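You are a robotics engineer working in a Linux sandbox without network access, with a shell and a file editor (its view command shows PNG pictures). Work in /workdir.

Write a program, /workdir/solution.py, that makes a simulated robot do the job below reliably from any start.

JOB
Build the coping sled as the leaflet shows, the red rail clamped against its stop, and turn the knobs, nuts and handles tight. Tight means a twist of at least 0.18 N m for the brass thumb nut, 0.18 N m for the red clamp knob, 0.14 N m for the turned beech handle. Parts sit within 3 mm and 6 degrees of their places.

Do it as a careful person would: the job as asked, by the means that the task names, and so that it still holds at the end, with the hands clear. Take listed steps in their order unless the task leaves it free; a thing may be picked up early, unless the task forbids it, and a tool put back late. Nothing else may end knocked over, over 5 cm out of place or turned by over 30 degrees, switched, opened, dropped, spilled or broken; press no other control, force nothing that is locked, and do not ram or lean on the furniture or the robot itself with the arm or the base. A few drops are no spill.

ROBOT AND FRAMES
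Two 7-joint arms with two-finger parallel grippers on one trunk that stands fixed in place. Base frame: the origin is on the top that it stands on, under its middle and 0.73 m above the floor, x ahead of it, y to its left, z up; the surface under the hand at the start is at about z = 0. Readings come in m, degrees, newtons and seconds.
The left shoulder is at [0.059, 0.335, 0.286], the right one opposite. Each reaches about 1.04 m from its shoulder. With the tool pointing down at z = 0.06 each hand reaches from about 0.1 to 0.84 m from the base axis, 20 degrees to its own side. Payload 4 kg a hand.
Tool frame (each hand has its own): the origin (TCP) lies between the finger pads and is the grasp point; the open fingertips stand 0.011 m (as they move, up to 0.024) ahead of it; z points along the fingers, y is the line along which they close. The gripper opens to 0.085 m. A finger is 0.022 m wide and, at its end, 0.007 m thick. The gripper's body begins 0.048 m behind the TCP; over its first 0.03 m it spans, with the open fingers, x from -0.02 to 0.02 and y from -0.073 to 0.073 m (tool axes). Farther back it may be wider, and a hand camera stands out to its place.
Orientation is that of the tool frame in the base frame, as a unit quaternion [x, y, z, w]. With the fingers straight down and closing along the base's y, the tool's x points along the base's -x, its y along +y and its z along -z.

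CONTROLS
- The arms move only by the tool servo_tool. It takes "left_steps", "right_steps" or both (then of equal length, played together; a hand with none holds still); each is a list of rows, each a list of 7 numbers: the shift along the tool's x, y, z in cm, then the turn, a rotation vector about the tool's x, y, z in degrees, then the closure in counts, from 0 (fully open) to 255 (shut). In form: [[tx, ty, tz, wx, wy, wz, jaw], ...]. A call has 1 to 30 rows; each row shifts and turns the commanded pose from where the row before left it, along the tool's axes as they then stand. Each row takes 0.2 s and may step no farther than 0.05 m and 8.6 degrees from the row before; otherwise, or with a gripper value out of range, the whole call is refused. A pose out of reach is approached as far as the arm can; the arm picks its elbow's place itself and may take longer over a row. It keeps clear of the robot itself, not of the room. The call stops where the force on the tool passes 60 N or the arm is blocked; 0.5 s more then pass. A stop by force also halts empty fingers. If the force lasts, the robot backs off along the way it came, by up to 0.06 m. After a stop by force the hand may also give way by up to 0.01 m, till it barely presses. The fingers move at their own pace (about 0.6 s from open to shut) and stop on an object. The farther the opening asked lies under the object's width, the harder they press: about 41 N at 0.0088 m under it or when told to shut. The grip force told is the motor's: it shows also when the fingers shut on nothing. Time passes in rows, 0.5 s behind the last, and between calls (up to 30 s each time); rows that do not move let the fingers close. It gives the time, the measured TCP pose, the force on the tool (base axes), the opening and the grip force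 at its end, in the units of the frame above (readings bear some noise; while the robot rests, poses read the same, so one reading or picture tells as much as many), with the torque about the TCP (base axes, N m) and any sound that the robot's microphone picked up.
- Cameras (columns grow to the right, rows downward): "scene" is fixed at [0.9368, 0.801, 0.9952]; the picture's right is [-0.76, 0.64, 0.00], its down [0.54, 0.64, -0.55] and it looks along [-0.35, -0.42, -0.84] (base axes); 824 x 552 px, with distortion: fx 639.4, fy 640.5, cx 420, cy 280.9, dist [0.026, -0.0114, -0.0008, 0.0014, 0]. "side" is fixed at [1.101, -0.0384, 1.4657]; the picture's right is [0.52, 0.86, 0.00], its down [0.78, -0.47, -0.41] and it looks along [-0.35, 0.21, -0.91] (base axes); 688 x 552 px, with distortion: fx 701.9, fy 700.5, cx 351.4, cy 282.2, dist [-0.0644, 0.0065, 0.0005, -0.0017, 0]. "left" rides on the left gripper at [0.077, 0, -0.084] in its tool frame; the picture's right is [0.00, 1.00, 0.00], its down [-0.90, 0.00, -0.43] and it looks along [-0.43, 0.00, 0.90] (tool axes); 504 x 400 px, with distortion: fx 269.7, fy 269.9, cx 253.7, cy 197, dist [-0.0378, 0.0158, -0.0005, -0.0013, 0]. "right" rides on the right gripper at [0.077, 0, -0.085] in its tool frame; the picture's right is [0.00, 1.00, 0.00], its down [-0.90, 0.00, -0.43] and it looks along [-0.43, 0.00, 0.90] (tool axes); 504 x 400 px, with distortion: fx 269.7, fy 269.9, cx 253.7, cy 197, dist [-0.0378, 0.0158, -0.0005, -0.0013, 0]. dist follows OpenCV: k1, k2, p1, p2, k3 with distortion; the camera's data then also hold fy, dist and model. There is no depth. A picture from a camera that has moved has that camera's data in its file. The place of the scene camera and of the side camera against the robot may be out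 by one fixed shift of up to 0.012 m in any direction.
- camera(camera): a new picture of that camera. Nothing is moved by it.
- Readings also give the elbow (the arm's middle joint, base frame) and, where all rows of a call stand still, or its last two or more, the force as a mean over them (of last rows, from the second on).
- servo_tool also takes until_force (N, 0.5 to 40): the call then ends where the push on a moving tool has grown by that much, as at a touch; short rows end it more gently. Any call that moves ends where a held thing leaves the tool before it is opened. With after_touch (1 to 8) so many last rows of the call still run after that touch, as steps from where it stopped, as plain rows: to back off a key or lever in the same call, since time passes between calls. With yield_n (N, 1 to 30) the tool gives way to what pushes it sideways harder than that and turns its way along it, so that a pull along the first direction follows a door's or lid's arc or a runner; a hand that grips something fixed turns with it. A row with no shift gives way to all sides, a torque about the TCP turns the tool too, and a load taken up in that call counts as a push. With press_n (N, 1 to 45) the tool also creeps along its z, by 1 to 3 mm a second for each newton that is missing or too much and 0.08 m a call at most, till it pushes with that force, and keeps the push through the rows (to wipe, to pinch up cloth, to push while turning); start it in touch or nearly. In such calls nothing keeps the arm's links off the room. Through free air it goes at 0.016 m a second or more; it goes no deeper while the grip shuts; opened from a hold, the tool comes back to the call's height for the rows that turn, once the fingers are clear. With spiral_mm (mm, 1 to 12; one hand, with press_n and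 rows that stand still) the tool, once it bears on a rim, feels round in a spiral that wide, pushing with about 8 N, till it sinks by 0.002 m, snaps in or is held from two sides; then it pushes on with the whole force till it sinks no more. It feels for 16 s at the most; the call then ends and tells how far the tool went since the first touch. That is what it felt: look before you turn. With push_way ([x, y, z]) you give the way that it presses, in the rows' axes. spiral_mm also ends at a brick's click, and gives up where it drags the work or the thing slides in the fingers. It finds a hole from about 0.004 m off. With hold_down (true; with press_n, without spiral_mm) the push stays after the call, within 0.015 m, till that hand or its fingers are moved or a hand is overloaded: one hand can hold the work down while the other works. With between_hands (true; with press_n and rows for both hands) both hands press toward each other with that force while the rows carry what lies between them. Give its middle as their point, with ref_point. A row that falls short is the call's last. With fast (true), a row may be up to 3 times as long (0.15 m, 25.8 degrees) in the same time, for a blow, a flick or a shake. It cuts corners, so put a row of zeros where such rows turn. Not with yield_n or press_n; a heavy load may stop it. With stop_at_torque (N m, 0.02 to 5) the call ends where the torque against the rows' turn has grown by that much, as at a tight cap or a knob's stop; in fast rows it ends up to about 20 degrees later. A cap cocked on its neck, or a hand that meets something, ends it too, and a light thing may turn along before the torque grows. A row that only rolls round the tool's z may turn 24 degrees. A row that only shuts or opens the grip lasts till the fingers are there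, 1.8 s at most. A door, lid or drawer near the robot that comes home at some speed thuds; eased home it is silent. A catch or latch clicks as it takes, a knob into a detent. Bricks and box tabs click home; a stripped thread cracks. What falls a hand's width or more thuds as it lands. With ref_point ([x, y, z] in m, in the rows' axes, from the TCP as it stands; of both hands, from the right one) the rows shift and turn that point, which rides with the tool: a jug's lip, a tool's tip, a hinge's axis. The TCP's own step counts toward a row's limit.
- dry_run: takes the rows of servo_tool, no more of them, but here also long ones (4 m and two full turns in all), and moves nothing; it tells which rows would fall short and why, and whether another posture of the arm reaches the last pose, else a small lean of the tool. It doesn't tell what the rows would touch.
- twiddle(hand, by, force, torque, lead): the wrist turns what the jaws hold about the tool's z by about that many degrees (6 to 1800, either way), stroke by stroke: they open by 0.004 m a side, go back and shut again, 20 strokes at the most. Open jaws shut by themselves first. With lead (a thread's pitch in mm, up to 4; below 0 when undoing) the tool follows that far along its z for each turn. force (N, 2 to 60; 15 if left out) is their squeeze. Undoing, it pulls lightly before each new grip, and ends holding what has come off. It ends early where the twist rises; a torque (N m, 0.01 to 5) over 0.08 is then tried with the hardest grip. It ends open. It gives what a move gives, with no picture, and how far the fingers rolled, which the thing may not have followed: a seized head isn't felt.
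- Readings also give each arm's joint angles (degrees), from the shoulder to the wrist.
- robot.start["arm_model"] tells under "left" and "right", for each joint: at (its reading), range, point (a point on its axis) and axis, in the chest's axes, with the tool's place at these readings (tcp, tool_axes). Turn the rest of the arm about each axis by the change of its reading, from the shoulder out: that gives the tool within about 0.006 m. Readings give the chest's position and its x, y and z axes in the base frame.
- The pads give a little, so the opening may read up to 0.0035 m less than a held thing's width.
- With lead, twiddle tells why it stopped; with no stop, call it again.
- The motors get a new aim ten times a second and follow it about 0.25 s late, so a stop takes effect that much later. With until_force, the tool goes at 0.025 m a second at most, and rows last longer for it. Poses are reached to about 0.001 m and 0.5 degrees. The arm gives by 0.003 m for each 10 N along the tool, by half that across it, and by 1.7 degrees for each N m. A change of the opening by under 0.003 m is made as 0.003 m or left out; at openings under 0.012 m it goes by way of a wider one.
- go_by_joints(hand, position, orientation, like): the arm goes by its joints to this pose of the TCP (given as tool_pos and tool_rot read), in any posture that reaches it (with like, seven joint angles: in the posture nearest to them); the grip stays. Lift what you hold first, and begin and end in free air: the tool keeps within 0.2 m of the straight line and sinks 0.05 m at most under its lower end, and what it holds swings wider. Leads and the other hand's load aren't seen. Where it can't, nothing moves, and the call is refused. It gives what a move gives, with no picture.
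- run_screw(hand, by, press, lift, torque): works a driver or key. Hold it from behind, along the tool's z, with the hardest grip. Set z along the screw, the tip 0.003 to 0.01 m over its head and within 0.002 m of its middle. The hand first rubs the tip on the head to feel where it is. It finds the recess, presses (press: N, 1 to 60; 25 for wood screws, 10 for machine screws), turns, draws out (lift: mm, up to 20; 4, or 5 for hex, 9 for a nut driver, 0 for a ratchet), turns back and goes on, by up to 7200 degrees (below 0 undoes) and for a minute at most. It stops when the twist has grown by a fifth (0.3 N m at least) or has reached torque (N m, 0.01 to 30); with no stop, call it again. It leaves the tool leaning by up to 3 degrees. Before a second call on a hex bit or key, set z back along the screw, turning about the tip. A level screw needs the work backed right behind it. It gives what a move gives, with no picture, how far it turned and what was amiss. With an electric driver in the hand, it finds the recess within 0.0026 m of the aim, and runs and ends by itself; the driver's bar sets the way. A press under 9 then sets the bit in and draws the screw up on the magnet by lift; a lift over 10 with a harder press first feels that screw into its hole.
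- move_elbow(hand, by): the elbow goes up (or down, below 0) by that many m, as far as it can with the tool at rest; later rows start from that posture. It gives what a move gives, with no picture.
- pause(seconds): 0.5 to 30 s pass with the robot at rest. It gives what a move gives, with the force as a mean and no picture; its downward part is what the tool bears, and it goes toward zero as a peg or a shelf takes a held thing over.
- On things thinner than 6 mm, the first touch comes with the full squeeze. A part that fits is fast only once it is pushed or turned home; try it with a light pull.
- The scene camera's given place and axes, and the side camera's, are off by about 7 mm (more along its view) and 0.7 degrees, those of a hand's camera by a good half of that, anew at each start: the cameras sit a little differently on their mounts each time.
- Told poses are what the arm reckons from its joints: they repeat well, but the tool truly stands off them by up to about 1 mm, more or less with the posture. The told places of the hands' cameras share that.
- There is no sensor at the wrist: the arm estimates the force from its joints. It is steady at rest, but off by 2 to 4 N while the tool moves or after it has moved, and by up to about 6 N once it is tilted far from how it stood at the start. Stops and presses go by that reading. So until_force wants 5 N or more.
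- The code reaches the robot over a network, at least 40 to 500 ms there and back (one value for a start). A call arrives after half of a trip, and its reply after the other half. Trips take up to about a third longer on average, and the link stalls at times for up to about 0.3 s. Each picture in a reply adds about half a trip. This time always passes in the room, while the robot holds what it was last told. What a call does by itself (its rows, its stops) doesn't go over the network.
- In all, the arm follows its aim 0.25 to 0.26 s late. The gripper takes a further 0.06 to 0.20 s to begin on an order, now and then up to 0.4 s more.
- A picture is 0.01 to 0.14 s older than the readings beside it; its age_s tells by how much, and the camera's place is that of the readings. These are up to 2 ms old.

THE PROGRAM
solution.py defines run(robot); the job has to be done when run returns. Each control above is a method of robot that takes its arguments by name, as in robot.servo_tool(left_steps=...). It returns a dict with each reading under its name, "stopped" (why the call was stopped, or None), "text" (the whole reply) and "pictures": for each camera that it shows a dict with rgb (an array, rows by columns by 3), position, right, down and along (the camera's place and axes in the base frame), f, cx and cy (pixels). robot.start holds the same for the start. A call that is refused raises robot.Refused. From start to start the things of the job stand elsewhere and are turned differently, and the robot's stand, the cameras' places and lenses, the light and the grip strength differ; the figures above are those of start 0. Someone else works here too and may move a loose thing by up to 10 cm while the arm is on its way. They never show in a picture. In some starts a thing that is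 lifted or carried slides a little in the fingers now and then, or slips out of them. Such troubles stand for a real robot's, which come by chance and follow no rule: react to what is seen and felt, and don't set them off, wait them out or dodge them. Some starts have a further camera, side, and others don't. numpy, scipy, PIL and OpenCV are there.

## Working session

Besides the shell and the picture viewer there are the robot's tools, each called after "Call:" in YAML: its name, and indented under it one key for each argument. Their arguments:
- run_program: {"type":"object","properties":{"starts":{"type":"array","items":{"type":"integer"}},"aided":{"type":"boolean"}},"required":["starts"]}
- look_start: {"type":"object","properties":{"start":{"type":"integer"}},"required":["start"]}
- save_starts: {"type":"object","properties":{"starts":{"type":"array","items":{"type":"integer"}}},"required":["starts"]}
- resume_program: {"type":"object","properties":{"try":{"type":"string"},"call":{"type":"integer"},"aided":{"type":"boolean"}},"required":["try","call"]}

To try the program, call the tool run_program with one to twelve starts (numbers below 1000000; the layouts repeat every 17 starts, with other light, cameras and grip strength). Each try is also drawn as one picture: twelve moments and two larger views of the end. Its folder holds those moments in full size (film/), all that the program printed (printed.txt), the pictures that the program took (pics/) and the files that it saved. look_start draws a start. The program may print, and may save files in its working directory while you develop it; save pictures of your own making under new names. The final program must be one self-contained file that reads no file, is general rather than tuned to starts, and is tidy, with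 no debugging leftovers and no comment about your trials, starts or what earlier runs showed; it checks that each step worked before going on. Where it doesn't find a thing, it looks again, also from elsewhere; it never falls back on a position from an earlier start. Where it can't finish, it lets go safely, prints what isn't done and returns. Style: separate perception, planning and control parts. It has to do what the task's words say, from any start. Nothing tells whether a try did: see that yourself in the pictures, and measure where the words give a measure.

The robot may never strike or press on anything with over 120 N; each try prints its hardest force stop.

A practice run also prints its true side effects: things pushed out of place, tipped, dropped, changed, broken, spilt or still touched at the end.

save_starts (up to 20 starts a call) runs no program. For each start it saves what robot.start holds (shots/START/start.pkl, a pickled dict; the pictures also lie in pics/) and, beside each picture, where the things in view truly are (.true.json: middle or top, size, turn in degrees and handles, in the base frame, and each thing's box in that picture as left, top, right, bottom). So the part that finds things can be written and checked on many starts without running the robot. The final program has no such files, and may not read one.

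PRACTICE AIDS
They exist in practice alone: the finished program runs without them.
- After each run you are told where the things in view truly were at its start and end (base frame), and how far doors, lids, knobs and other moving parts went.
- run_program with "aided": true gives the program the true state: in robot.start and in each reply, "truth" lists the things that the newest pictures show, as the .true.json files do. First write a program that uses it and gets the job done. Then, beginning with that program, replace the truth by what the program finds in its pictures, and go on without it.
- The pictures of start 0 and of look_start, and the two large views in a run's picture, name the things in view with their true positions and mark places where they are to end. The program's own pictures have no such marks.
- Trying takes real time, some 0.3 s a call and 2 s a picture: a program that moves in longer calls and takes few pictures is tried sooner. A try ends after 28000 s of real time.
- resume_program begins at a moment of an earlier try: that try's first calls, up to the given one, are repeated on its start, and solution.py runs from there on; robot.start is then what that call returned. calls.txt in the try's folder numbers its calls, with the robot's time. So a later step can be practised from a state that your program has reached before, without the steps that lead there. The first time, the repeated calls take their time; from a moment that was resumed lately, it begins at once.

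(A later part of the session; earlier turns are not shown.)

View /tmp/m.png

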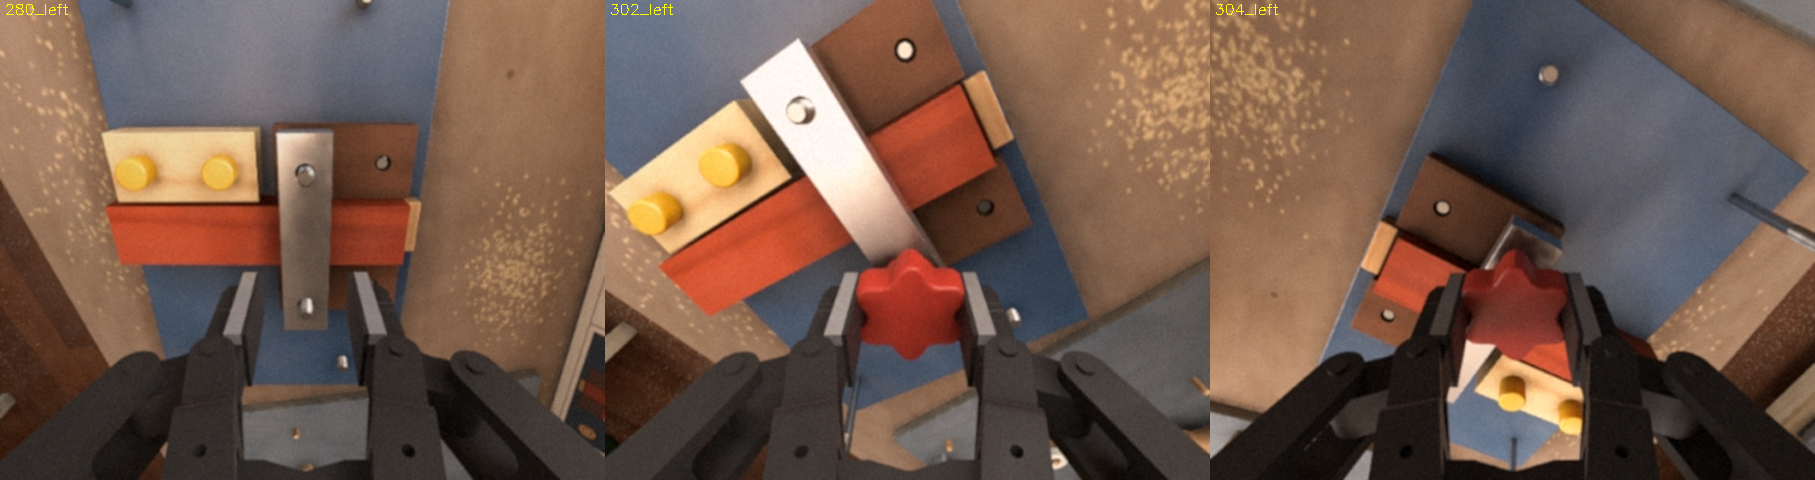

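```bash
cd /workdir; for r in 019_start31 020_start36 020_start37 018_start26 019_start33; do echo $r; awk '/STEP 18/,0' runs/$r/log.txt | grep 'stroke\|twists\|gripped w 3[12]' | sed -e 's/side.*Tz/Tz/' -e 's/elbow.*stop/stop/' | cut -c1-130 | tail -7; done; sed -n 1,60p src/20_camera.py | head -5; grep -n 'def include' -A12 src/10_geometry.py; grep -n 'class Thing' -A45 src/*.py | cut -d- -f3- | head -60
```

```text
019_start31
   stroke t=1471.6 to go 480 above 5.2 Tz -0.01 j7 67.8 w 0.0313 stop False
   stroke t=1480.7 to go 240 above 4.4 Tz 0.08 j7 66.9 w 0.0313 stop False
   stroke t=1489.6 to go 0 above 3.7 Tz 0.2 j7 69.6 w 0.031 stop False
   twists [0.08 0.12 0.16 0.21 0.12 0.08 0.08 0.12 0.16 0.18 0.26 0.18] idle 0.08 ev 0.52 [1.1 2.7 3.3]
   stroke t=1504.9 to go -48 above 2.2 Tz 0.25 j7 -24.9 w 0.0313 stop False
   twists [0.16 0.13 0.21 0.21 0.17 0.23 0.36 0.4  0.23 0.2  0.17 0.36] idle 0.04 ev 1.63 [1.1 0.2 3. ]
   stroke t=1517.7 to go -96 above -1.8 Tz 0.4 j7 -18.5 w 0.0317 stop False
020_start36
   twists [-0.18 -0.07 -0.07  0.02 -0.08] idle 0.18 ev -0.88 [-2.5  1.2 11.5]
   stroke t=1943.9 to go 140 above 6.2 Tz 0.1 j7 -48.0 w 0.0311 stop False
   stroke t=1950.7 to go -20 above 3.8 Tz -0.08 j7 -5.6 w 0.0311 stop True
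   twists [ 0.18  0.1   0.16  0.27  0.24  0.24  0.2   0.1   0.27  0.08 -0.01  0.21] idle 0.15 ev 0.86 [ 0.5 -0.4  4.4]
   stroke t=1971.2 to go -67 above 1.3 Tz 0.36 j7 -20.3 w 0.0311 stop False
   twists [ 0.23  0.35  0.35 -0.02  0.19  0.11  0.28  0.33  0.3   0.08  0.29  0.31] idle 0.16 ev 1.6 [0.4 0.  5.5]
   stroke t=1991.2 to go -115 above -2.1 Tz 0.47 j7 -11.2 w 0.0317 stop False
020_start37
   stroke t=1372.4 to go 960 above 3.2 Tz 0.09 j7 93.4 w 0.0316 stop False
   stroke t=1382.6 to go 720 above 6.7 Tz 0.0 j7 92.6 w 0.0312 stop False
   stroke t=1392.9 to go 480 above 6.1 Tz 0.08 j7 91.6 w 0.0308 stop False
   stroke t=1402.9 to go 240 above 5.2 Tz 0.06 j7 93.0 w 0.0312 stop False
   stroke t=1413.2 to go 0 above 3.9 Tz 0.23 j7 90.1 w 0.0312 stop False
   twists [0.18 0.6 ] idle 0.08 ev 0.58 [-1.7  1.4  6.9]
   stroke t=1421.9 to go -7 above 4.6 Tz 0.68 j7 -93.5 w 0.0312 stop False
018_start26
   stroke t=1505.1 to go 480 above 7.2 Tz -0.06 j7 81.9 w 0.0309 stop False
   stroke t=1514.7 to go 240 above 6.0 Tz -0.02 j7 80.7 w 0.0313 stop False
   stroke t=1524.0 to go 0 above 5.3 Tz 0.16 j7 82.5 w 0.0313 stop False
   twists [0.19 0.23 0.31 0.38 0.13 0.35 0.48 0.5 ] idle 0.02 ev 1.77 [-2.2 -2.4  6.2]
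   stroke t=1536.8 to go -31 above 4.6 Tz 0.52 j7 -47.2 w 0.0313 stop False
   twists [0.36 0.45 0.33 0.43 0.44] idle 0.0 ev 1.51 [-1.  -3.   5.7]
   stroke t=1544.5 to go -51 above 1.4 Tz 0.44 j7 -81.0 w 0.0313 stop False
019_start33
   stroke t=1375.3 to go 240 above 1.9 Tz -0.04 j7 75.6 w 0.0317 stop False
   stroke t=1384.3 to go -0 above 0.6 Tz -0.04 j7 78.0 w 0.0317 stop False
   twists [ 0.04  0.11  0.01 -0.08  0.04  0.01  0.21  0.27  0.2   0.16  0.21  0.23] idle -0.08 ev 0.21 [-1.   0.7  7.5]
   stroke t=1399.6 to go -48 above 0.8 Tz 0.15 j7 -39.0 w 0.0313 stop False
   stroke t=1403.6 to go -55 above 0.3 Tz -0.24 j7 -83.5 w 0.0317 stop True
   twists [0.35 0.41 0.3  0.29 0.3  0.6 ] idle -0.1 ev 1.65 [-0.5 -1.2  7.5]
   stroke t=1410.8 to go -78 above 0.8 Tz 0.5 j7 -62.7 w 0.0317 stop False


# ======================================================================================================================
# Perception
# ======================================================================================================================
224:    def include(self, other, pose, every):
225-        """Adds another shape that stands upright at a pose, with one in every so many of its outline's points."""
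226-        creases, flanks = other.creases[::every], other.flanks[::every]
227-        directions = (creases[:, 3:12].reshape(-1, 3) @ pose.R.T).reshape(-1, 9)
228-        self.creases = np.vstack([self.creases, np.c_[pose(creases[:, :3]), directions, creases[:, 12:]]])
229-        self.flanks = np.vstack([self.flanks, np.c_[pose(flanks[:, :3]), flanks[:, 3:]]])
230-        self.solids += [Solid(pose(solid.corners)) for solid in other.solids]
231-
232-    @functools.cached_property
233-    def corners(self):
234-        return np.vstack([solid.corners for solid in self.solids])
235-
236-    @functools.cached_property
src/10_geometry.py:289:class Thing:
    """A shape at a place in the room."""
    name: str
    shape: Shape
    pose: Pose
    score: float = 0.0  # how well it fitted the pictures
    on_base: Pose = None  # its pose in the frame of the sled's base, while it moves along with that
    place: "Place" = None  # once it is built in
    rests: int = 0  # how often it has been set down to be taken anew
    exposed: float = 0.0  # how many points of its outline its score rests on
    failed_by: tuple = ()  # the hand, for each time that one couldn't get it into its place

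    def at(self, pose):
        return replace(self, pose=pose)

    @property
    def kind(self):
        return KINDS[self.name]

    @property
    def margin(self):
        """By how much its score passes the least that shows it to be there."""
        return self.score - self.kind.least_score

    def distance(self, points):
        return self.shape.distance(self.pose.local(points))

    @property
    def corners(self):
        return self.pose(self.shape.corners)


class Relief:
    """The height of the highest thing over each square millimetre of the bench."""
    CORNER, CELLS = np.array([0.1, -0.6]), np.array([750, 1500])

    def __init__(self, things, plates_only=False):
        self.plates_only = plates_only  # of each thing only its first solid
        self.maps = {0: np.zeros(self.CELLS, np.float32)}
        for thing in things:
            for solid in thing.shape.solids[:1 if plates_only else None]:
                self.paint(solid, thing.pose)

    def cells(self, points):
        return np.rint((points[..., :2] - self.CORNER) / MM).astype(np.int32).clip(0, self.CELLS - 1)
```

```bash
cd /workdir; ls; cat dev/cfg.json; wc -l src/*; cat build.py
```

```text
build.py
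data
dev
pics
runs
shots
solution.py
src
start0
{"print":0,"stop":99,"limit":3000,"patch":"/workdir/dev/rail1.py"}
    18 src/00_head.py
   369 src/10_geometry.py
    41 src/12_hand.py
   179 src/14_kit.py
   238 src/20_camera.py
   149 src/22_fit.py
   250 src/24_search.py
   214 src/26_scene.py
    90 src/30_routes.py
   149 src/32_grips.py
   103 src/34_plans.py
   163 src/40_arm.py
   331 src/50_job.py
  2294 total
import glob,sys,re
dev=len(sys.argv)>1
s=''.join(open(f).read() for f in sorted(glob.glob('/workdir/src/*.py')))
if dev: s+='\n\n'+open('/workdir/dev/debug.py').read()
else:
    s=''.join(l for l in s.splitlines(True) if not l.rstrip().endswith('#DEBUG'))
    s=s.replace('\n          self.','\n        self.')
compile(s,'solution.py','exec')
open('/workdir/solution.py','w').write(s); print(len(s.splitlines()),'lines')
```

```bash
cd /workdir; cat src/50_job.py
```

```text
# ======================================================================================================================
# The job
# ======================================================================================================================

SURVEY = {  # x, y and the camera's side, for upright looks from 0.21 m up that cover the bench ahead of the leaflet
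    "right": [(0.47, -0.03, 90), (0.62, -0.03, 90), (0.60, -0.10, 0), (0.46, -0.12, 0), (0.47, -0.2, -90),
              (0.62, -0.2, -90)],
    "left": [(0.47, 0.62, 90), (0.64, 0.62, 90), (0.66, 0.52, 0), (0.48, 0.52, 0), (0.47, 0.44, -90),
             (0.64, 0.44, -90), (0.55, 0.15, -90), (0.60, 0.19, 0), (0.55, 0.25, 90)],
}
BACK_CORNERS = {"left": (0.3, 0.58), "right": (0.3, -0.24)}
PARKED = {"left": pointing_down((0.5, 0.64, 0.24), 30), "right": pointing_down((0.5, -0.45, 0.24), -15)}
HOVER = 0.004  # over the top of a stud
FEELERS = [  # where a part is aimed, try by try: mm along the pads, mm across them and thirds of a degree
    (0, 0, 0), (0, 0, 0), (1, 0, 0), (-1, 0, 0), (0, 1, 1), (0, -1, -1), (2, 0, -1), (-2, 0, 1)]
PATIENCE = 900  # seconds that may be spent on one place
STROKE = 240  # degrees: whole lobes of a knob, and little enough for the swinging elbow to stay over the leaflet


class Job:
    def __init__(self, robot):
        self.scene = Scene()
        self.arms = {hand: Arm(robot, hand) for hand in SHOULDERS}
        self.tightened = set()  # places

    @property
    def clock(self):
        return max(arm.reply["clock"] for arm in self.arms.values())

    def hover(self, arm, target):
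        """Takes a hand over a tool pose, with the other hand out of the way."""
        for other in self.arms.values():
            if other is not arm and not other.parked:
                self.fly(other, PARKED[other.hand])
                other.parked = True
        arm.parked = False
        self.fly(arm, target)

    def fly(self, arm, target):
        path = flight(arm.hand, arm.pose, target, arm.roll, self.scene.relief(), arm.load)
        if path.t[0, 2] - arm.pose.t[2] > 0.005:
            arm.glide(path[0])
        arm.follow(path[1:])
        arm.lift_elbow()
        miss = path[-1].step_from(arm.pose)
        dbg(f'   fly {arm.hand} rows {len(path.t)} z {path.t[:,2].max():.3f} miss {np.linalg.norm(miss[3:])*1000:.1f} {np.degrees(np.linalg.norm(miss[:3])):.1f} j {arm.reading("joint angles").round()[3:]}', level=2)  #DEBUG
        if np.linalg.norm(miss[3:]) > 0.012 or np.linalg.norm(miss[:3]) > 0.05:
            dbg(f'   FLY MISS {np.linalg.norm(miss[3:])*1000:.1f} {np.degrees(np.linalg.norm(miss[:3])):.1f} j {arm.reading("joint angles").round()}', arm.reply["text"][-300:])  #DEBUG
            arm.follow(route(arm.hand, arm.pose, path[-1], arm.roll))

    def views_from(self, arm, poses):
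        views = []
        if not arm.load:
            arm.opening = FULL_OPENING
        for pose in poses:
            self.hover(arm, pose)
            views.append(arm.look())
        return views

    def survey(self, attempt):
        """Views of the whole bench, from other spots at each attempt; beside the leaflet too, once that is found."""
        views, shift = [], turn(UP, 100 * attempt)[:2, 0] * 0.02 * bool(attempt)
        for hand, looks in SURVEY.items():
            poses = [pointing_down((x + shift[0], y + shift[1], 0.21), yaw) for x, y, yaw in looks]
            if self.scene.named("leaflet"):
                poses = looks_at(BACK_CORNERS[hand] + shift, hand, self.scene.relief()) + poses
            views += self.views_from(self.arms[hand], poses)
        return views

    def look_round(self, spot):
        """Looks at a spot from several sides and brings the scene up to date there."""
        holding = [arm for arm in self.arms.values() if arm.load]
        looks = {arm: looks_at(spot, arm.hand, self.scene.relief()) for arm in holding or self.arms.values()}
        worth = {arm: sum(1 - 3 * np.linalg.norm((look.t - spot)[:2]) for look in looks[arm]) for arm in looks}
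        arm = max(looks, key=lambda arm: worth[arm] - 0.4 * arm.parked)
        views = self.views_from(arm, looks[arm])
        area = [np.clip(spot[k] + np.array([-0.2, 0.2]), *BENCH_AREA[k]) for k in (0, 1)]
        self.scene.review(views, area, arm.load)
        dbg_views('round', views, self.scene.things)  #DEBUG
        dbg('   looked round', spot.round(3), 'missing', self.scene.missing(arm.load))  #DEBUG

    def look_everywhere(self, attempt):
        views = self.survey(attempt)
        self.scene.review(views, BENCH_AREA)
        dbg_views('survey', views, self.scene.things)  #DEBUG
        dbg('   surveyed, missing', self.scene.missing())  #DEBUG

    def watch(self, arm, part=None, prior=resting):
        """One look from where the hand is, at the base, at a part and at what the hand holds."""
        view = arm.look()
        before = [self.scene.base.pose, part and part.pose, arm.load and arm.load.pose]  #DEBUG
        if arm.load:
            view.held = arm.load = fit_in_hand(arm.load, view)
        as_thought = self.scene.follow([view], 0.04, part, prior)
        arm.stand_by(view)
        dbg_watch(self.scene, arm, view, part, before)  #DEBUG
        return as_thought

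    def take(self, move):
        """Takes hold of a part; tells whether it lay as the move was planned for."""
        arm, part = self.arms[move.hand], move.part
        planned, start = part.pose, part.pose.inverse() @ move.start
        arm.opening = min(move.width + 2 * move.take_gap, FULL_OPENING)
        self.hover(arm, move.start @ move.grip)
        if not self.watch(arm, part):
            raise Mishap(f"the {part.name} or the base isn't where it was", planned.t)
        self.scene.settle([part])
        if not same_pose(part.kind, part.pose, planned, 0.002, 4):
            return False
        target = part.pose @ start @ move.grip
        arm.glide(raised(target, arm.pose.t[2]))
        if arm.feel(target, 8) > 0.003:
            raise Mishap(f"something is in the way of the {part.name}", part.pose.t)
        arm.settle(target)
        if not arm.shut_on(move.width):
            dbg('   width', arm.width, move.width)  #DEBUG
            arm.open(move.width + 2 * move.take_gap)
            raise Mishap(f"the {part.name} isn't gripped", part.pose.t)
        held = arm.pose.inverse() @ part.pose @ start
        dbg(f'   gripped w {arm.width*1000:.1f}/{move.width*1000:.1f} F {arm.reading("grasp_force")} off {((held.t-move.grip.inverse().t)*1000).round(1)}', level=2)  #DEBUG
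        arm.load = part.at(Pose(move.grip.R.T, held.t * (1, 0, 1) + move.grip.inverse().t * NORTH))
        self.scene.things.remove(part)
        return True

    def let_go(self, move):
        """Opens the hand and lifts it away; gives the part, where it was left."""
        arm = self.arms[move.hand]
        part = arm.load.at(arm.pose @ arm.load.pose)
        arm.open(move.width + 2 * move.leave_gap)
        self.scene.things.append(part)
        self.fly(arm, arm.pose)
        return part

    def rest(self, move):
        """Sets the held part down on free ground."""
        arm = self.arms[move.hand]
        self.hover(arm, move.end @ move.grip)
        self.watch(arm)
        target = move.end.shifted((move.drop or -0.001) * UP) @ arm.load.pose.inverse()
        arm.glide(raised(target, arm.pose.t[2]))
        arm.feel(target.shifted(0.006 * UP), 6)
        arm.feel(target, 5, gently=True)
        part = self.let_go(move)
        part.pose, part.rests = move.end, part.rests + 1
        if not self.watch(arm, part) or part.pose.tilt > 10:
            self.look_round(move.end.t)
        self.scene.settle([part])

    def put_back(self, move):
        self.rest(replace(move, end=move.start, leave_gap=move.take_gap, drop=0))

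    def seat(self, move, short=0.0):
        """The tool's pose for the held part to sit in its place, or so many millimetres short of its stop."""
        place, load = move.goal.place, self.arms[move.hand].load
        on_base = Pose(turn(UP, heading(move.goal.base.R.T @ move.end.R[:, 0])), place.pose.t + short * MM * NORTH)
        return self.scene.base.pose @ on_base @ load.pose.inverse()

    def insert(self, move):
        """Lowers the held part into its place, or onto its thread, feeling about if it is stopped on the way.
        Tells whether it is in, or so far in that it finds its own way once it is let go of."""
        arm, place = self.arms[move.hand], move.goal.place
        top = place.travel * MM
        depth = top - 0.0025 if place.pitch else move.drop or -0.001
        self.hover(arm, self.seat(move, place.slide))
        if not self.watch(arm):
            self.look_round(self.scene.base.pose.t)
            self.hover(arm, self.seat(move, place.slide))
            if not self.watch(arm):
                return False
        height = top + HOVER
        arm.glide(raised(self.seat(move, place.slide), arm.pose.t[2]))
        arm.feel(self.seat(move, place.slide).shifted(height * UP), 8)
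        for attempt, (along_pads, across, yaw) in enumerate(FEELERS):
            self.watch(arm)
            seat = self.seat(move, place.slide)
            shift = turn(UP, heading(arm.pose.R[:, 1])) @ (across, along_pads, 0) * MM
            entry = aim = seat.nudged(np.r_[0, 0, 0.006 * yaw, shift])
            miss = self.scene.backer_miss(place, arm.view)
            if miss is not None and height > top - 0.004:
                entry = aim.shifted(miss)
            elif miss is not None:  # the peg is in the backer and has taken it along
                entry = aim = seat.shifted((arm.pose.t - seat.t) * (1, 1, 0) - miss)
            arm.settle(entry.shifted(height * UP))
            if miss is not None: dbg('   backer miss', (miss*1000).round(1), level=2)  #DEBUG
            dbg(f'   aim miss {((arm.pose.t-aim.t)[:2]*1000).round(2)} {np.degrees(aim.step_from(arm.pose)[:3]).round(2)}', level=2)  #DEBUG
            entered = max(height - HOVER - 0.004, depth)
            if arm.feel(entry.shifted(entered * UP), 6, gently=True) < 0.002 and entered > depth:
                arm.feel(aim.shifted(depth * UP), 7)
            above = arm.pose.t[2] - seat.t[2]
            dbg(f'   in: above {above*1000:.1f} (depth {depth*1000:.1f} travel {place.travel}) side {((arm.pose.t-seat.t)[:2]*1000).round(1)} F {arm.reading("contact_force")}')  #DEBUG
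            if above < max(depth, 0) + 0.002 or above < top - 0.012 and attempt >= 3:
                return True
            height = min(above, top) + HOVER
            arm.glide(aim.shifted(height * UP))
        return False

    def screw(self, move, turns):
        """Screws the held part down by strokes, of which about so many turns are to go, and tightens it.
        It is taken as tight after two signs of that in a row, or three if they come early."""
        arm, place = self.arms[move.hand], move.goal.place
        arm.lift_elbow(0.05)
        start, low, idle = arm.pose, self.seat(move).t[2], [arm.twist]
        to_go, rolled, resists, signs = 360 * turns, 0, False, 0
        dbg(f'   screw from j7 {arm.roll} above {(start.t[2]-low)*1000:.1f} to go {to_go:.0f}', level=2)  #DEBUG
        for _ in range(int(to_go / STROKE) + 12):
            tightening = resists
            stopped = not tightening and arm.stroke(STROKE / 2 - rolled, place.pitch * MM)
            sign = tightening and arm.tighten(np.median(idle))
            turned = wrap(heading(start.R.T @ arm.pose.R[:, 0])) - rolled
            to_go, rolled, signs = to_go - turned, rolled + turned, sign and signs + sign
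            dbg(f'   stroke t={arm.reply["clock"]} to go {to_go:.0f} above {(arm.pose.t[2]-low)*1000:.1f} side {((arm.pose.t-start.t)[:2]*1000).round(1)} F {arm.reading("contact_force")} Tz {arm.twist} j7 {arm.roll} w {arm.width} elbow z {arm.reading("elbow")[2]:.2f} stop {stopped}', level=2)  #DEBUG
            if signs >= (2 if to_go < 150 else 3):
                dbg(f'   tight with {to_go:.0f} deg to go, above {(arm.pose.t[2]-low)*1000:.1f}')  #DEBUG
                self.tightened.add(place)
                arm.play([along(-LEAN / 2)])
                return
            resists = sign if tightening else stopped or to_go < 90
            back = 60 * round((rolled + STROKE / 2) / 60)
            arm.regrip(max(low - arm.pose.t[2], 0.001) if stopped or sign else LEAN, back, move.width)
            rolled -= back
            idle.append(arm.twist)
        if to_go < -720:
            print(f"Not sure: a {place.name} has had all its turns, but doesn't feel tight.")
            self.tightened.add(place)

    def leave_in_place(self, move):
        """Lets go of the held part at its place and looks at how it sits there."""
        arm, place, scene = self.arms[move.hand], move.goal.place, self.scene
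        part = self.let_go(move)
        left = scene.on_base(part)
        caught = place not in self.tightened if place.pitch else left.t[2] - place.pose.t[2] > move.drop + 0.002
        part.on_base = place.upright(left, place.pose.t[2])
        seen = self.watch(arm, part, placed)
        dbg(f'   left {part.name} seen {seen} {part.score:.2f} caught {caught} misses {np.round(place.misses(scene.on_base(part)),1)}')  #DEBUG
        redone = any(LEAFLET.index(other.place) > LEAFLET.index(place) for other in scene.built)
        blocks = [other for other in scene.unsecured if other.kind.form == "block"]
        if caught or redone or not seen or not scene.part_at(place) or scene.out_of_place(blocks, [arm.view], 1):
            self.look_round(part.pose.t)

    def advance(self, place):
        """Makes one move toward filling a place; tells whether there was any to make."""
        scene, part = self.scene, self.scene.part_at(place)
        if part and place.seats(scene.on_base(part)) and (place in self.tightened or not place.pitch):
            part.place, part.on_base = place, scene.on_base(part)
            return True
        self.tightened.discard(place)
        move = plan_hold(part, place, scene) if part else plan(place, scene)
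        if not move:
            return False
        dbg_move(self, move)  #DEBUG
        arm = self.arms[move.hand]
        if not self.take(move):
            return True
        if not move.goal.place:
            self.rest(move)
        elif part or self.insert(move):
            if place.pitch:
                left = place.misses(scene.on_base(part))[1] / place.pitch if part else place.turns
                self.screw(move, np.clip(left, 0, place.turns))
                dbg_after_screw(self, move)  #DEBUG
            if place.slide:
                arm.glide(raised(self.seat(move, -1.6), arm.pose.t[2]).shifted(0.0005 * UP))
            self.leave_in_place(move)
        else:
            arm.load.failed_by += (arm.hand,)
            self.put_back(move)
        return True

    def build(self):
        """Finds the kit, then fills the places in the leaflet's order as far as that works."""
        if not any(self.scene.learn(self.survey(attempt)) for attempt in range(3)):
            return
        dbg('learnt; missing', self.scene.missing())  #DEBUG
        spent, surveys = collections.Counter(), collections.Counter()
        while self.scene.open_places:
            place, began = self.scene.open_places[0], self.clock
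            if not spent[place] and not dbg_step(self, place): break  #DEBUG
            if self.clock > CFG.get('limit', 1e9): break  #DEBUG
            if spent[place] > PATIENCE or surveys[place] > 3:
                break
            try:
                if not self.advance(place):
                    dbg('   NO PLAN')  #DEBUG
                    surveys[place] += 1
                    self.look_everywhere(surveys[place])
            except Mishap as mishap:
                print(f"Looking again: {mishap}.")
                dbg(f"   MISHAP {mishap}")  #DEBUG
                self.lift_hands()
                self.look_round(mishap.spot)
            spent[place] += self.clock - began
        self.inspect()

    def inspect(self):
        """Looks the sled over from several sides and tells of parts that have left their places."""
        arm, built = self.arms["left"], self.scene.built
        views = self.views_from(arm, looks_at(self.scene.base.pose.t, arm.hand, self.scene.relief()))
        self.scene.follow(views, 0.12)
        dbg_final(self.scene, views, built)  #DEBUG
        for part in self.scene.out_of_place(built, views):
            print(f"Not sure: a {part.name} doesn't show in its place.")

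    def lift_hands(self):
        for arm in self.arms.values():
            if arm.pose.t[2] < 0.11:
                self.fly(arm, arm.pose)

    def finish(self):
        """Sets down whatever is still held, takes the hands clear and tells what isn't done."""
        for arm in self.arms.values():
            if arm.load:
                arm.load = None
                arm.feel(arm.pose.shifted(-arm.pose.t[2] * UP), 6)
                arm.open(arm.width + 0.008)
        self.lift_hands()
        for arm in self.arms.values():
            self.fly(arm, PARKED[arm.hand])
        undone = ", ".join(place.name for place in self.scene.open_places)
        print(f"Not built in: {undone}." if undone else "The sled is built.")


def run(robot):
    job = Job(robot)
    try:
        job.build()
    except Exception as error:  # a refused move or the like; the hands still have to let go and get clear
        print(f"Stopping: {error!r}")
        import traceback; traceback.print_exc(file=sys.stdout)  #DEBUG
    job.finish()
```

```bash
cd /workdir; cat src/40_arm.py src/26_scene.py
```

```text
# ======================================================================================================================
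# Control
# ======================================================================================================================

SQUEEZE = 0.012  # how far under a part's width the jaws are told to close
LEAN = 0.0045  # so much of the arm's give presses with some 9 N, which keeps the loose base from turning along
SEATED, TIGHT = 0.3, 0.5  # N m: the rise that stops a stroke, and a twist beyond any doubt
DOUBT = 0.1  # N m: how far one reading of the twist is commonly off
STILL = np.zeros(6)


def along(shift):
    return np.array([0, 0, shift, 0, 0, 0])


def rolling(degrees, shift=0.0):
    """Steps that roll the tool about its axis while it advances."""
    count = max(int(np.ceil(abs(degrees) / 23.9)), 1)
    return [np.array([0, 0, shift, 0, 0, degrees]) / count] * count


class Mishap(Exception):
    """Something isn't as the plan took it to be; the spot tells where to look."""

    def __init__(self, what, spot):
        super().__init__(what)
        self.spot = spot


class Arm:
    """One arm with its hand and its camera. Its poses are given in the frame that the scene is known in."""

    def __init__(self, robot, hand):
        self.robot, self.hand, self.reply = robot, hand, robot.start
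        self.mount = None
        self.correction = Pose()  # from the pose that the arm tells to where its last picture showed it to be
        self.opening = FULL_OPENING
        self.load = None  # the part that it holds, with its pose in the tool's frame
        self.parked = False
        self.view = None  # its latest

    def reading(self, name):
        return np.array(self.reply[f"{self.hand}_{name}"], float)

    @property
    def told(self):
        return Pose(Rotation.from_quat(self.reading("tool_rot")).as_matrix(), self.reading("tool_pos"))

    @property
    def pose(self):
        return self.correction @ self.told

    @property
    def width(self):
        return float(self.reading("width"))

    @property
    def roll(self):
        return self.reading("joint angles")[6] * (1 if self.hand == "left" else -1)

    @property
    def twist(self):
        """The torque against turning a part in, while the tool points down."""
        return self.reading("torque")[2]

    def look(self):
        picture = self.robot.camera(camera=self.hand)["pictures"][self.hand]
        self.mount = self.mount or Mount(self.told.inverse() @ camera_pose(picture))
        self.view = View(picture, self.mount, round(self.width, 4), self.load)
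        return self.view

    def stand_by(self, view):
        """Takes over where a view that was just fitted shows the tool to be."""
        self.correction = view.tool @ self.told.inverse()

    def play(self, steps, openings=None, **options):
        """Plays steps (shift in metres, turn in degrees), each with its opening; tells whether they were stopped."""
        jaws = 255 * (1 - np.array(openings or [self.opening] * len(steps)) / FULL_OPENING)
        sums = np.cumsum([STILL, *steps], axis=0) * np.repeat([100, 1], 3)  # rounded as sums, so that nothing adds up
        rows = [[*step.tolist(), int(np.clip(round(jaw), 0, 255))]
                for step, jaw in zip(np.diff(sums.round(2), axis=0), jaws)]
        for first in range(0, len(rows), 30):
            self.reply = self.robot.servo_tool(**{f"{self.hand}_steps": rows[first:first + 30]}, **options)
            if self.load and self.width < self.opening + SQUEEZE / 3:
                name, self.load, self.opening = self.load.name, None, self.width + 0.008
                raise Mishap(f"the {name} slipped out", self.pose.t)
            if self.reply["stopped"]:
                return True
        return False

    def follow(self, path, **options):
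        """Goes through the poses, a row or more to each, and comes to rest."""
        steps, here = [], self.pose
        for k in range(len(path.t)):
            leg = sweep(here, path[k], shift=0.049)
            for j in range(len(leg.t)):
                step, here = here.inverse() @ leg[j], leg[j]
                steps.append(np.r_[step.t, Rotation.from_matrix(step.R).as_rotvec(degrees=True)])
        return self.play(steps + [STILL], **options)

    def glide(self, target):
        return self.follow(sweep(self.pose, target, shift=0.03))

    def settle(self, target, within=0.0003):
        """Moves to a pose close by and corrects what the joints' friction leaves."""
        for _ in range(3):
            miss = target.step_from(self.pose)
            if np.linalg.norm(miss[3:]) < within and np.linalg.norm(miss[:3]) < 8 * within:
                break
            self.glide(target)

    def feel(self, target, force, gently=False):
        """Goes straight down to a pose unless something is in the way; gives the height that is left."""
        for _ in range(3):
            before, start = self.reading("contact_force"), self.pose
            path = sweep(start, target, shift=0.002 if gently else 0.005 if start.t[2] - target.t[2] < 0.13 else 0.01)
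            stopped = self.follow(path, until_force=force)
            moved = np.linalg.norm(self.pose.t - start.t)
            if not stopped or moved < 0.001 or np.linalg.norm(self.reading("contact_force") - before) > force / 2:
                break
        return self.pose.t[2] - target.t[2]

    def open(self, opening):
        self.load, self.opening = None, min(opening, FULL_OPENING)
        self.play([STILL])

    def shut_on(self, width):
        """Grips; tells whether something of this width is between the pads."""
        self.opening = max(width - SQUEEZE, 0)
        self.play([STILL] * 2)
        return -0.004 < self.width - width < 0.0028

    def lift_elbow(self, within=0.12):
        """Brings the elbow back over the arm after rolls have swung it aside."""
        if np.linalg.norm(self.reading("elbow") - Posture(self.hand, self.pose).elbow) > within:
            with contextlib.suppress(self.robot.Refused):
                self.reply = self.robot.move_elbow(hand=self.hand, by=0.3)

    def stroke(self, degrees, pitch):
        """Leans on the held part and rolls it along its thread; tells whether a rising torque stopped that."""
        return self.play([along(LEAN), *rolling(degrees, pitch * degrees / 360)], stop_at_torque=SEATED)

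    def regrip(self, rise, degrees, width):
        """Lets go of a part on its thread, rolls back and grips it again."""
        steps = [along(-rise), STILL, *rolling(-degrees), STILL, STILL]
        self.play(steps, [width + 0.012] * (len(steps) - 1) + [self.opening])

    def tighten(self, idle):
        """Leans on the held part and turns it on in small steps. Gives how many signs of a tight part it met: two
        for a twist beyond doubt, one for many small ones as where the pads slip. Idle is the twist without a load."""
        self.play([along(LEAN)])
        evidence = 0.0
        twists = []  #DEBUG
        for _ in range(12):
            self.play(rolling(4))
            evidence += self.twist - idle - DOUBT
            twists.append(self.twist - idle)  #DEBUG
            if self.twist - idle > TIGHT or not -7 * DOUBT < evidence < 14 * DOUBT:
                break
        dbg('   twists', np.round(twists, 2), 'idle', round(idle, 2), 'ev', round(evidence, 2), self.reading("contact_force"))  #DEBUG
        return 2 if self.twist - idle > TIGHT else int(evidence > 5 * DOUBT)


BEYOND = Thing("the rest of the bench", Shape().add_block((100, 850), (-600, -380), (0, 60))
               .add_block((100, 400), (-600, -560), (0, 280)), Pose())


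TELLING = 25  # outline points that a view has to show of the sled to tell where it is


class Scene:
    """What is known of the things on the bench."""

    def __init__(self):
        self.things = []
        self.rng = np.random.default_rng(0)

    def named(self, *names):
        return [thing for thing in self.things if thing.name in names]

    def besides(self, thing):
        return [other for other in self.things if other is not thing]

    @property
    def base(self):
        return self.named("base")[0]

    @property
    def mats(self):
        return self.named("pin mat", "block mat")

    @property
    def boards(self):
        return self.named("base") + self.mats

    @property
    def loose(self):
        return [thing for thing in self.things if thing.kind.form != "board" and not thing.place]

    @property
    def built(self):
        return [thing for thing in self.things if thing.place]

    @property
    def open_places(self):
        return [place for place in LEAFLET if all(thing.place is not place for thing in self.things)]

    @property
    def unsecured(self):
        """The parts that are built in but that nothing holds yet."""
        clamped = all(bar.place for bar in self.named("bar"))
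        return [part for part in self.named("backer", "rail", "peg") if part.place and not clamped]

    def on_base(self, thing):
        return self.base.pose.inverse() @ thing.pose

    def part_at(self, place):
        """A part that lies in this place, or sits on its thread, and isn't yet taken as built in."""
        parts = [(part, self.on_base(part)) for part in self.loose if part.name == place.name]
        return next((part for part, pose in parts if place.seats(pose) or place.threads(pose)), None)

    def missing(self, load=None):
        held = [load.name] if load else []
        counts = {name: kind.count - len(self.named(name)) - held.count(name) for name, kind in KINDS.items()}
        return {name: count for name, count in counts.items() if count > 0}

    def relief(self, without=None):
        return Relief(self.besides(without) + [BEYOND])

    def ground(self):
        """What a loose thing may lie on."""
        return Relief(self.boards + [t for t in self.things if t.place and t.kind.form == "block"], True)

    def learn(self, views):
        """Calibrates the cameras on the first views of the bench and finds everything in them.
        Tells whether the base and the mats were there."""
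        mounts = list({id(view.mount): view.mount for view in views}.values())
        for mount in mounts:
            own = [view for view in views if view.mount is mount]
            align_with_fingers(own, self.rng)
            mount.cast = colour_cast(own)
        for reaches in ((6, 5, 4, 3, 2), (3, 2)):
            self.things = find_boards(views, KIT_AREA, self.rng)
            adjust(views, {board: on_bench(board.pose) for board in self.things}, self.things, reaches, mounts)
        if len(self.boards) < 3:
            return False
        self.things.append(find_leaflet(views, self.things, self.rng))
        self.search(views, KIT_AREA)
        priors = {board: on_bench(board.pose) for board in self.boards}
        adjust(views, priors | {part: near(part.pose, 10, 0.02) for part in self.loose}, self.things, (2, 1.5), mounts)
        self.settle(self.loose)
        return True

    def search(self, views, area, load=None):
        """Looks in the views for the parts that are missing: first for plain cases, then also on top of others."""
        for thorough in (False, True):
            for name, count in self.missing(load).items():
                if KINDS[name].form != "board":
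                    known = self.things + [view.load for view in views if view.load]
                    grounds = [self.ground(), Relief(self.things)] if thorough else [self.ground()]
                    self.things += find_all(name, count, views, known, grounds, area, self.rng, thorough)

    def settle(self, parts):
        """Sets parts that were seen to stand all but upright, on the ground or on a thread, exactly so."""
        ground = self.ground()
        for part in parts:
            upright = UP * np.sign(part.pose.axis[2])
            within = 4 if part.kind.form == "round" and part.name != "peg" else 1.5
            if angle_between(part.pose.axis, upright) < within:
                part.pose = Pose(swing(part.pose.axis, upright) @ part.pose.R, part.pose.t)
                above = part.corners[:, 2].min() - ground.height(part.pose.t)
                if abs(above) < 0.0015:
                    part.pose = part.pose.shifted(-above * UP)
        for place in self.open_places[:1]:
            part = self.part_at(place)
            if place.pitch and part in parts:
                part.pose = self.base.pose @ place.upright(self.on_base(part), part.pose.t[2])

    def move_base(self, pose):
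        self.base.pose = pose
        for thing in self.things:
            if thing.on_base:
                thing.pose = pose @ thing.on_base

    def find_sled(self, views, reach):
        """The base with all that is built in as one thing, close to where it was or else anywhere within reach;
        and the other things."""
        shape, members = Shape(), [self.base] + self.built
        for thing in members:
            shape.include(thing.shape, self.on_base(thing), 5 if thing.place else 1)
        sled, others = replace(self.base, shape=shape), [thing for thing in self.things if thing not in members]
        found = fit(sled, views, others, on_bench(sled.pose, 2, 0.004), (9, 6, 4, 3, 2))
        judge(found, views, others)
        if found.exposed < TELLING:
            return found.at(sled.pose), others
        if found.score < 0.55:
            far = find_level(sled, (reach, reach), 30, views, others, self.rng)
            found = far if far.exposed > TELLING and far.score > max(found.score + 0.15, 0.45) else found
        return found, others

    def follow(self, views, reach, part=None, prior=resting):
        """Follows the sled and a part in new views, and finds where the arm truly stood for each.
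        Tells whether both show where they are now thought to be."""
        sled, others = self.find_sled(views, reach)
        self.move_base(sled.pose)
        priors = {mat: on_bench(mat.pose, 0.1, 0.0003) for mat in self.mats} | {sled: on_bench(sled.pose, 1, 0.002)}
        if part:
            priors[part], part.on_base = prior(part), None
            part.pose = fit(part, views, neighbours(part, self.things), priors[part], (7, 5, 3)).pose
        adjust(views, priors, [sled] + others, (3, 2, 2, 1.5))
        self.move_base(sled.pose)
        self.base.score, self.base.exposed = sled.score, sled.exposed  #DEBUG
        if part:
            judge(part, views, neighbours(part, self.things))
        return (sled.exposed < TELLING or sled.margin > 0) and (not part or part.margin > 0)

    def seen_again(self, part, views, least=2):
        """A part fitted anew to the views that show it well, if there are enough of them."""
        others = neighbours(part, self.things)
        showing = [view for view in best_views(views, part, 5) if shown_share(part, view, others) > 0.5]
        if len(showing) < least:
            return None
        seen = fit(part, showing, others, near(part.pose, (1, 1, 10) if part.place else 10, 0.01))
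        judge(seen, showing, others)
        return seen

    def backer_miss(self, place, view):
        """How far a view shows the backer's hole for a peg to stand aside of the base's hole, if it does."""
        seen = place.name == "peg" and self.seen_again(self.named("backer")[0], [view], 1)
        if not seen or seen.score < 0.6:
            return None
        misses = seen.pose(np.outer((-21, 21), NORTH) * MM) - self.base.pose(place.pose.t)
        return min(misses * (1, 1, 0), key=np.linalg.norm)

    def out_of_place(self, parts, views, least=2):
        """Those of the built-in parts that the views show to have left their places."""
        sights = [(part, self.seen_again(part, views, least)) for part in parts]
        return [part for part, seen in sights
                if seen and (seen.margin < -0.1 or not part.place.seats(self.on_base(seen)))]

    def seek_on_stud(self, place, views):
        """Looks for a missing part at its place, at any height on the way down."""
        kind, seat = KINDS[place.name], self.base.pose @ place.pose
        trials, yaws = [], (0, 20, 40) if kind.lobes == 6 else (0,)
        for height, yaw in itertools.product(np.arange(0, place.travel + 1, 4), yaws):
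            guess = Thing(place.name, kind.shape, seat.turned(UP, yaw).shifted(height * MM * UP))
            self.things.append(guess)
            trials.append(self.seen_again(guess, views))
            self.things.pop()
        found = [part for part in trials if part and part.score > 0.44 and
                 not any(overlaps(part, other) for other in self.loose)]
        self.things += sorted(found, key=lambda part: -part.score)[:1]

    def review(self, views, area, load=None):
        """Checks all that new views show, and looks in the area for whatever is no longer where it was."""
        self.follow(views, 0.12)
        for part in self.out_of_place(self.unsecured, views):
            part.place = part.on_base = None
        doubtful = []
        for part in self.loose:
            in_area = all(low - 0.02 < at < high + 0.02 for at, (low, high) in zip(part.pose.t, area))
            seen = in_area and self.seen_again(part, views)
            if seen and seen.score < part.kind.clear_score - 0.05:
                self.things.remove(part)
                doubtful += [part] * int(seen.margin > 0)
            elif seen:
                part.pose, part.score, part.on_base = seen.pose, seen.score, None
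        for place in self.open_places[:1]:
            if place.name in self.missing(load):
                self.seek_on_stud(place, views)
        self.search(views, area, load)
        for part in doubtful:
            if part.name in self.missing(load) and not any(overlaps(part, other) for other in self.loose):
                self.things.append(part)
        self.settle([part for part in self.loose if not part.on_base])
```

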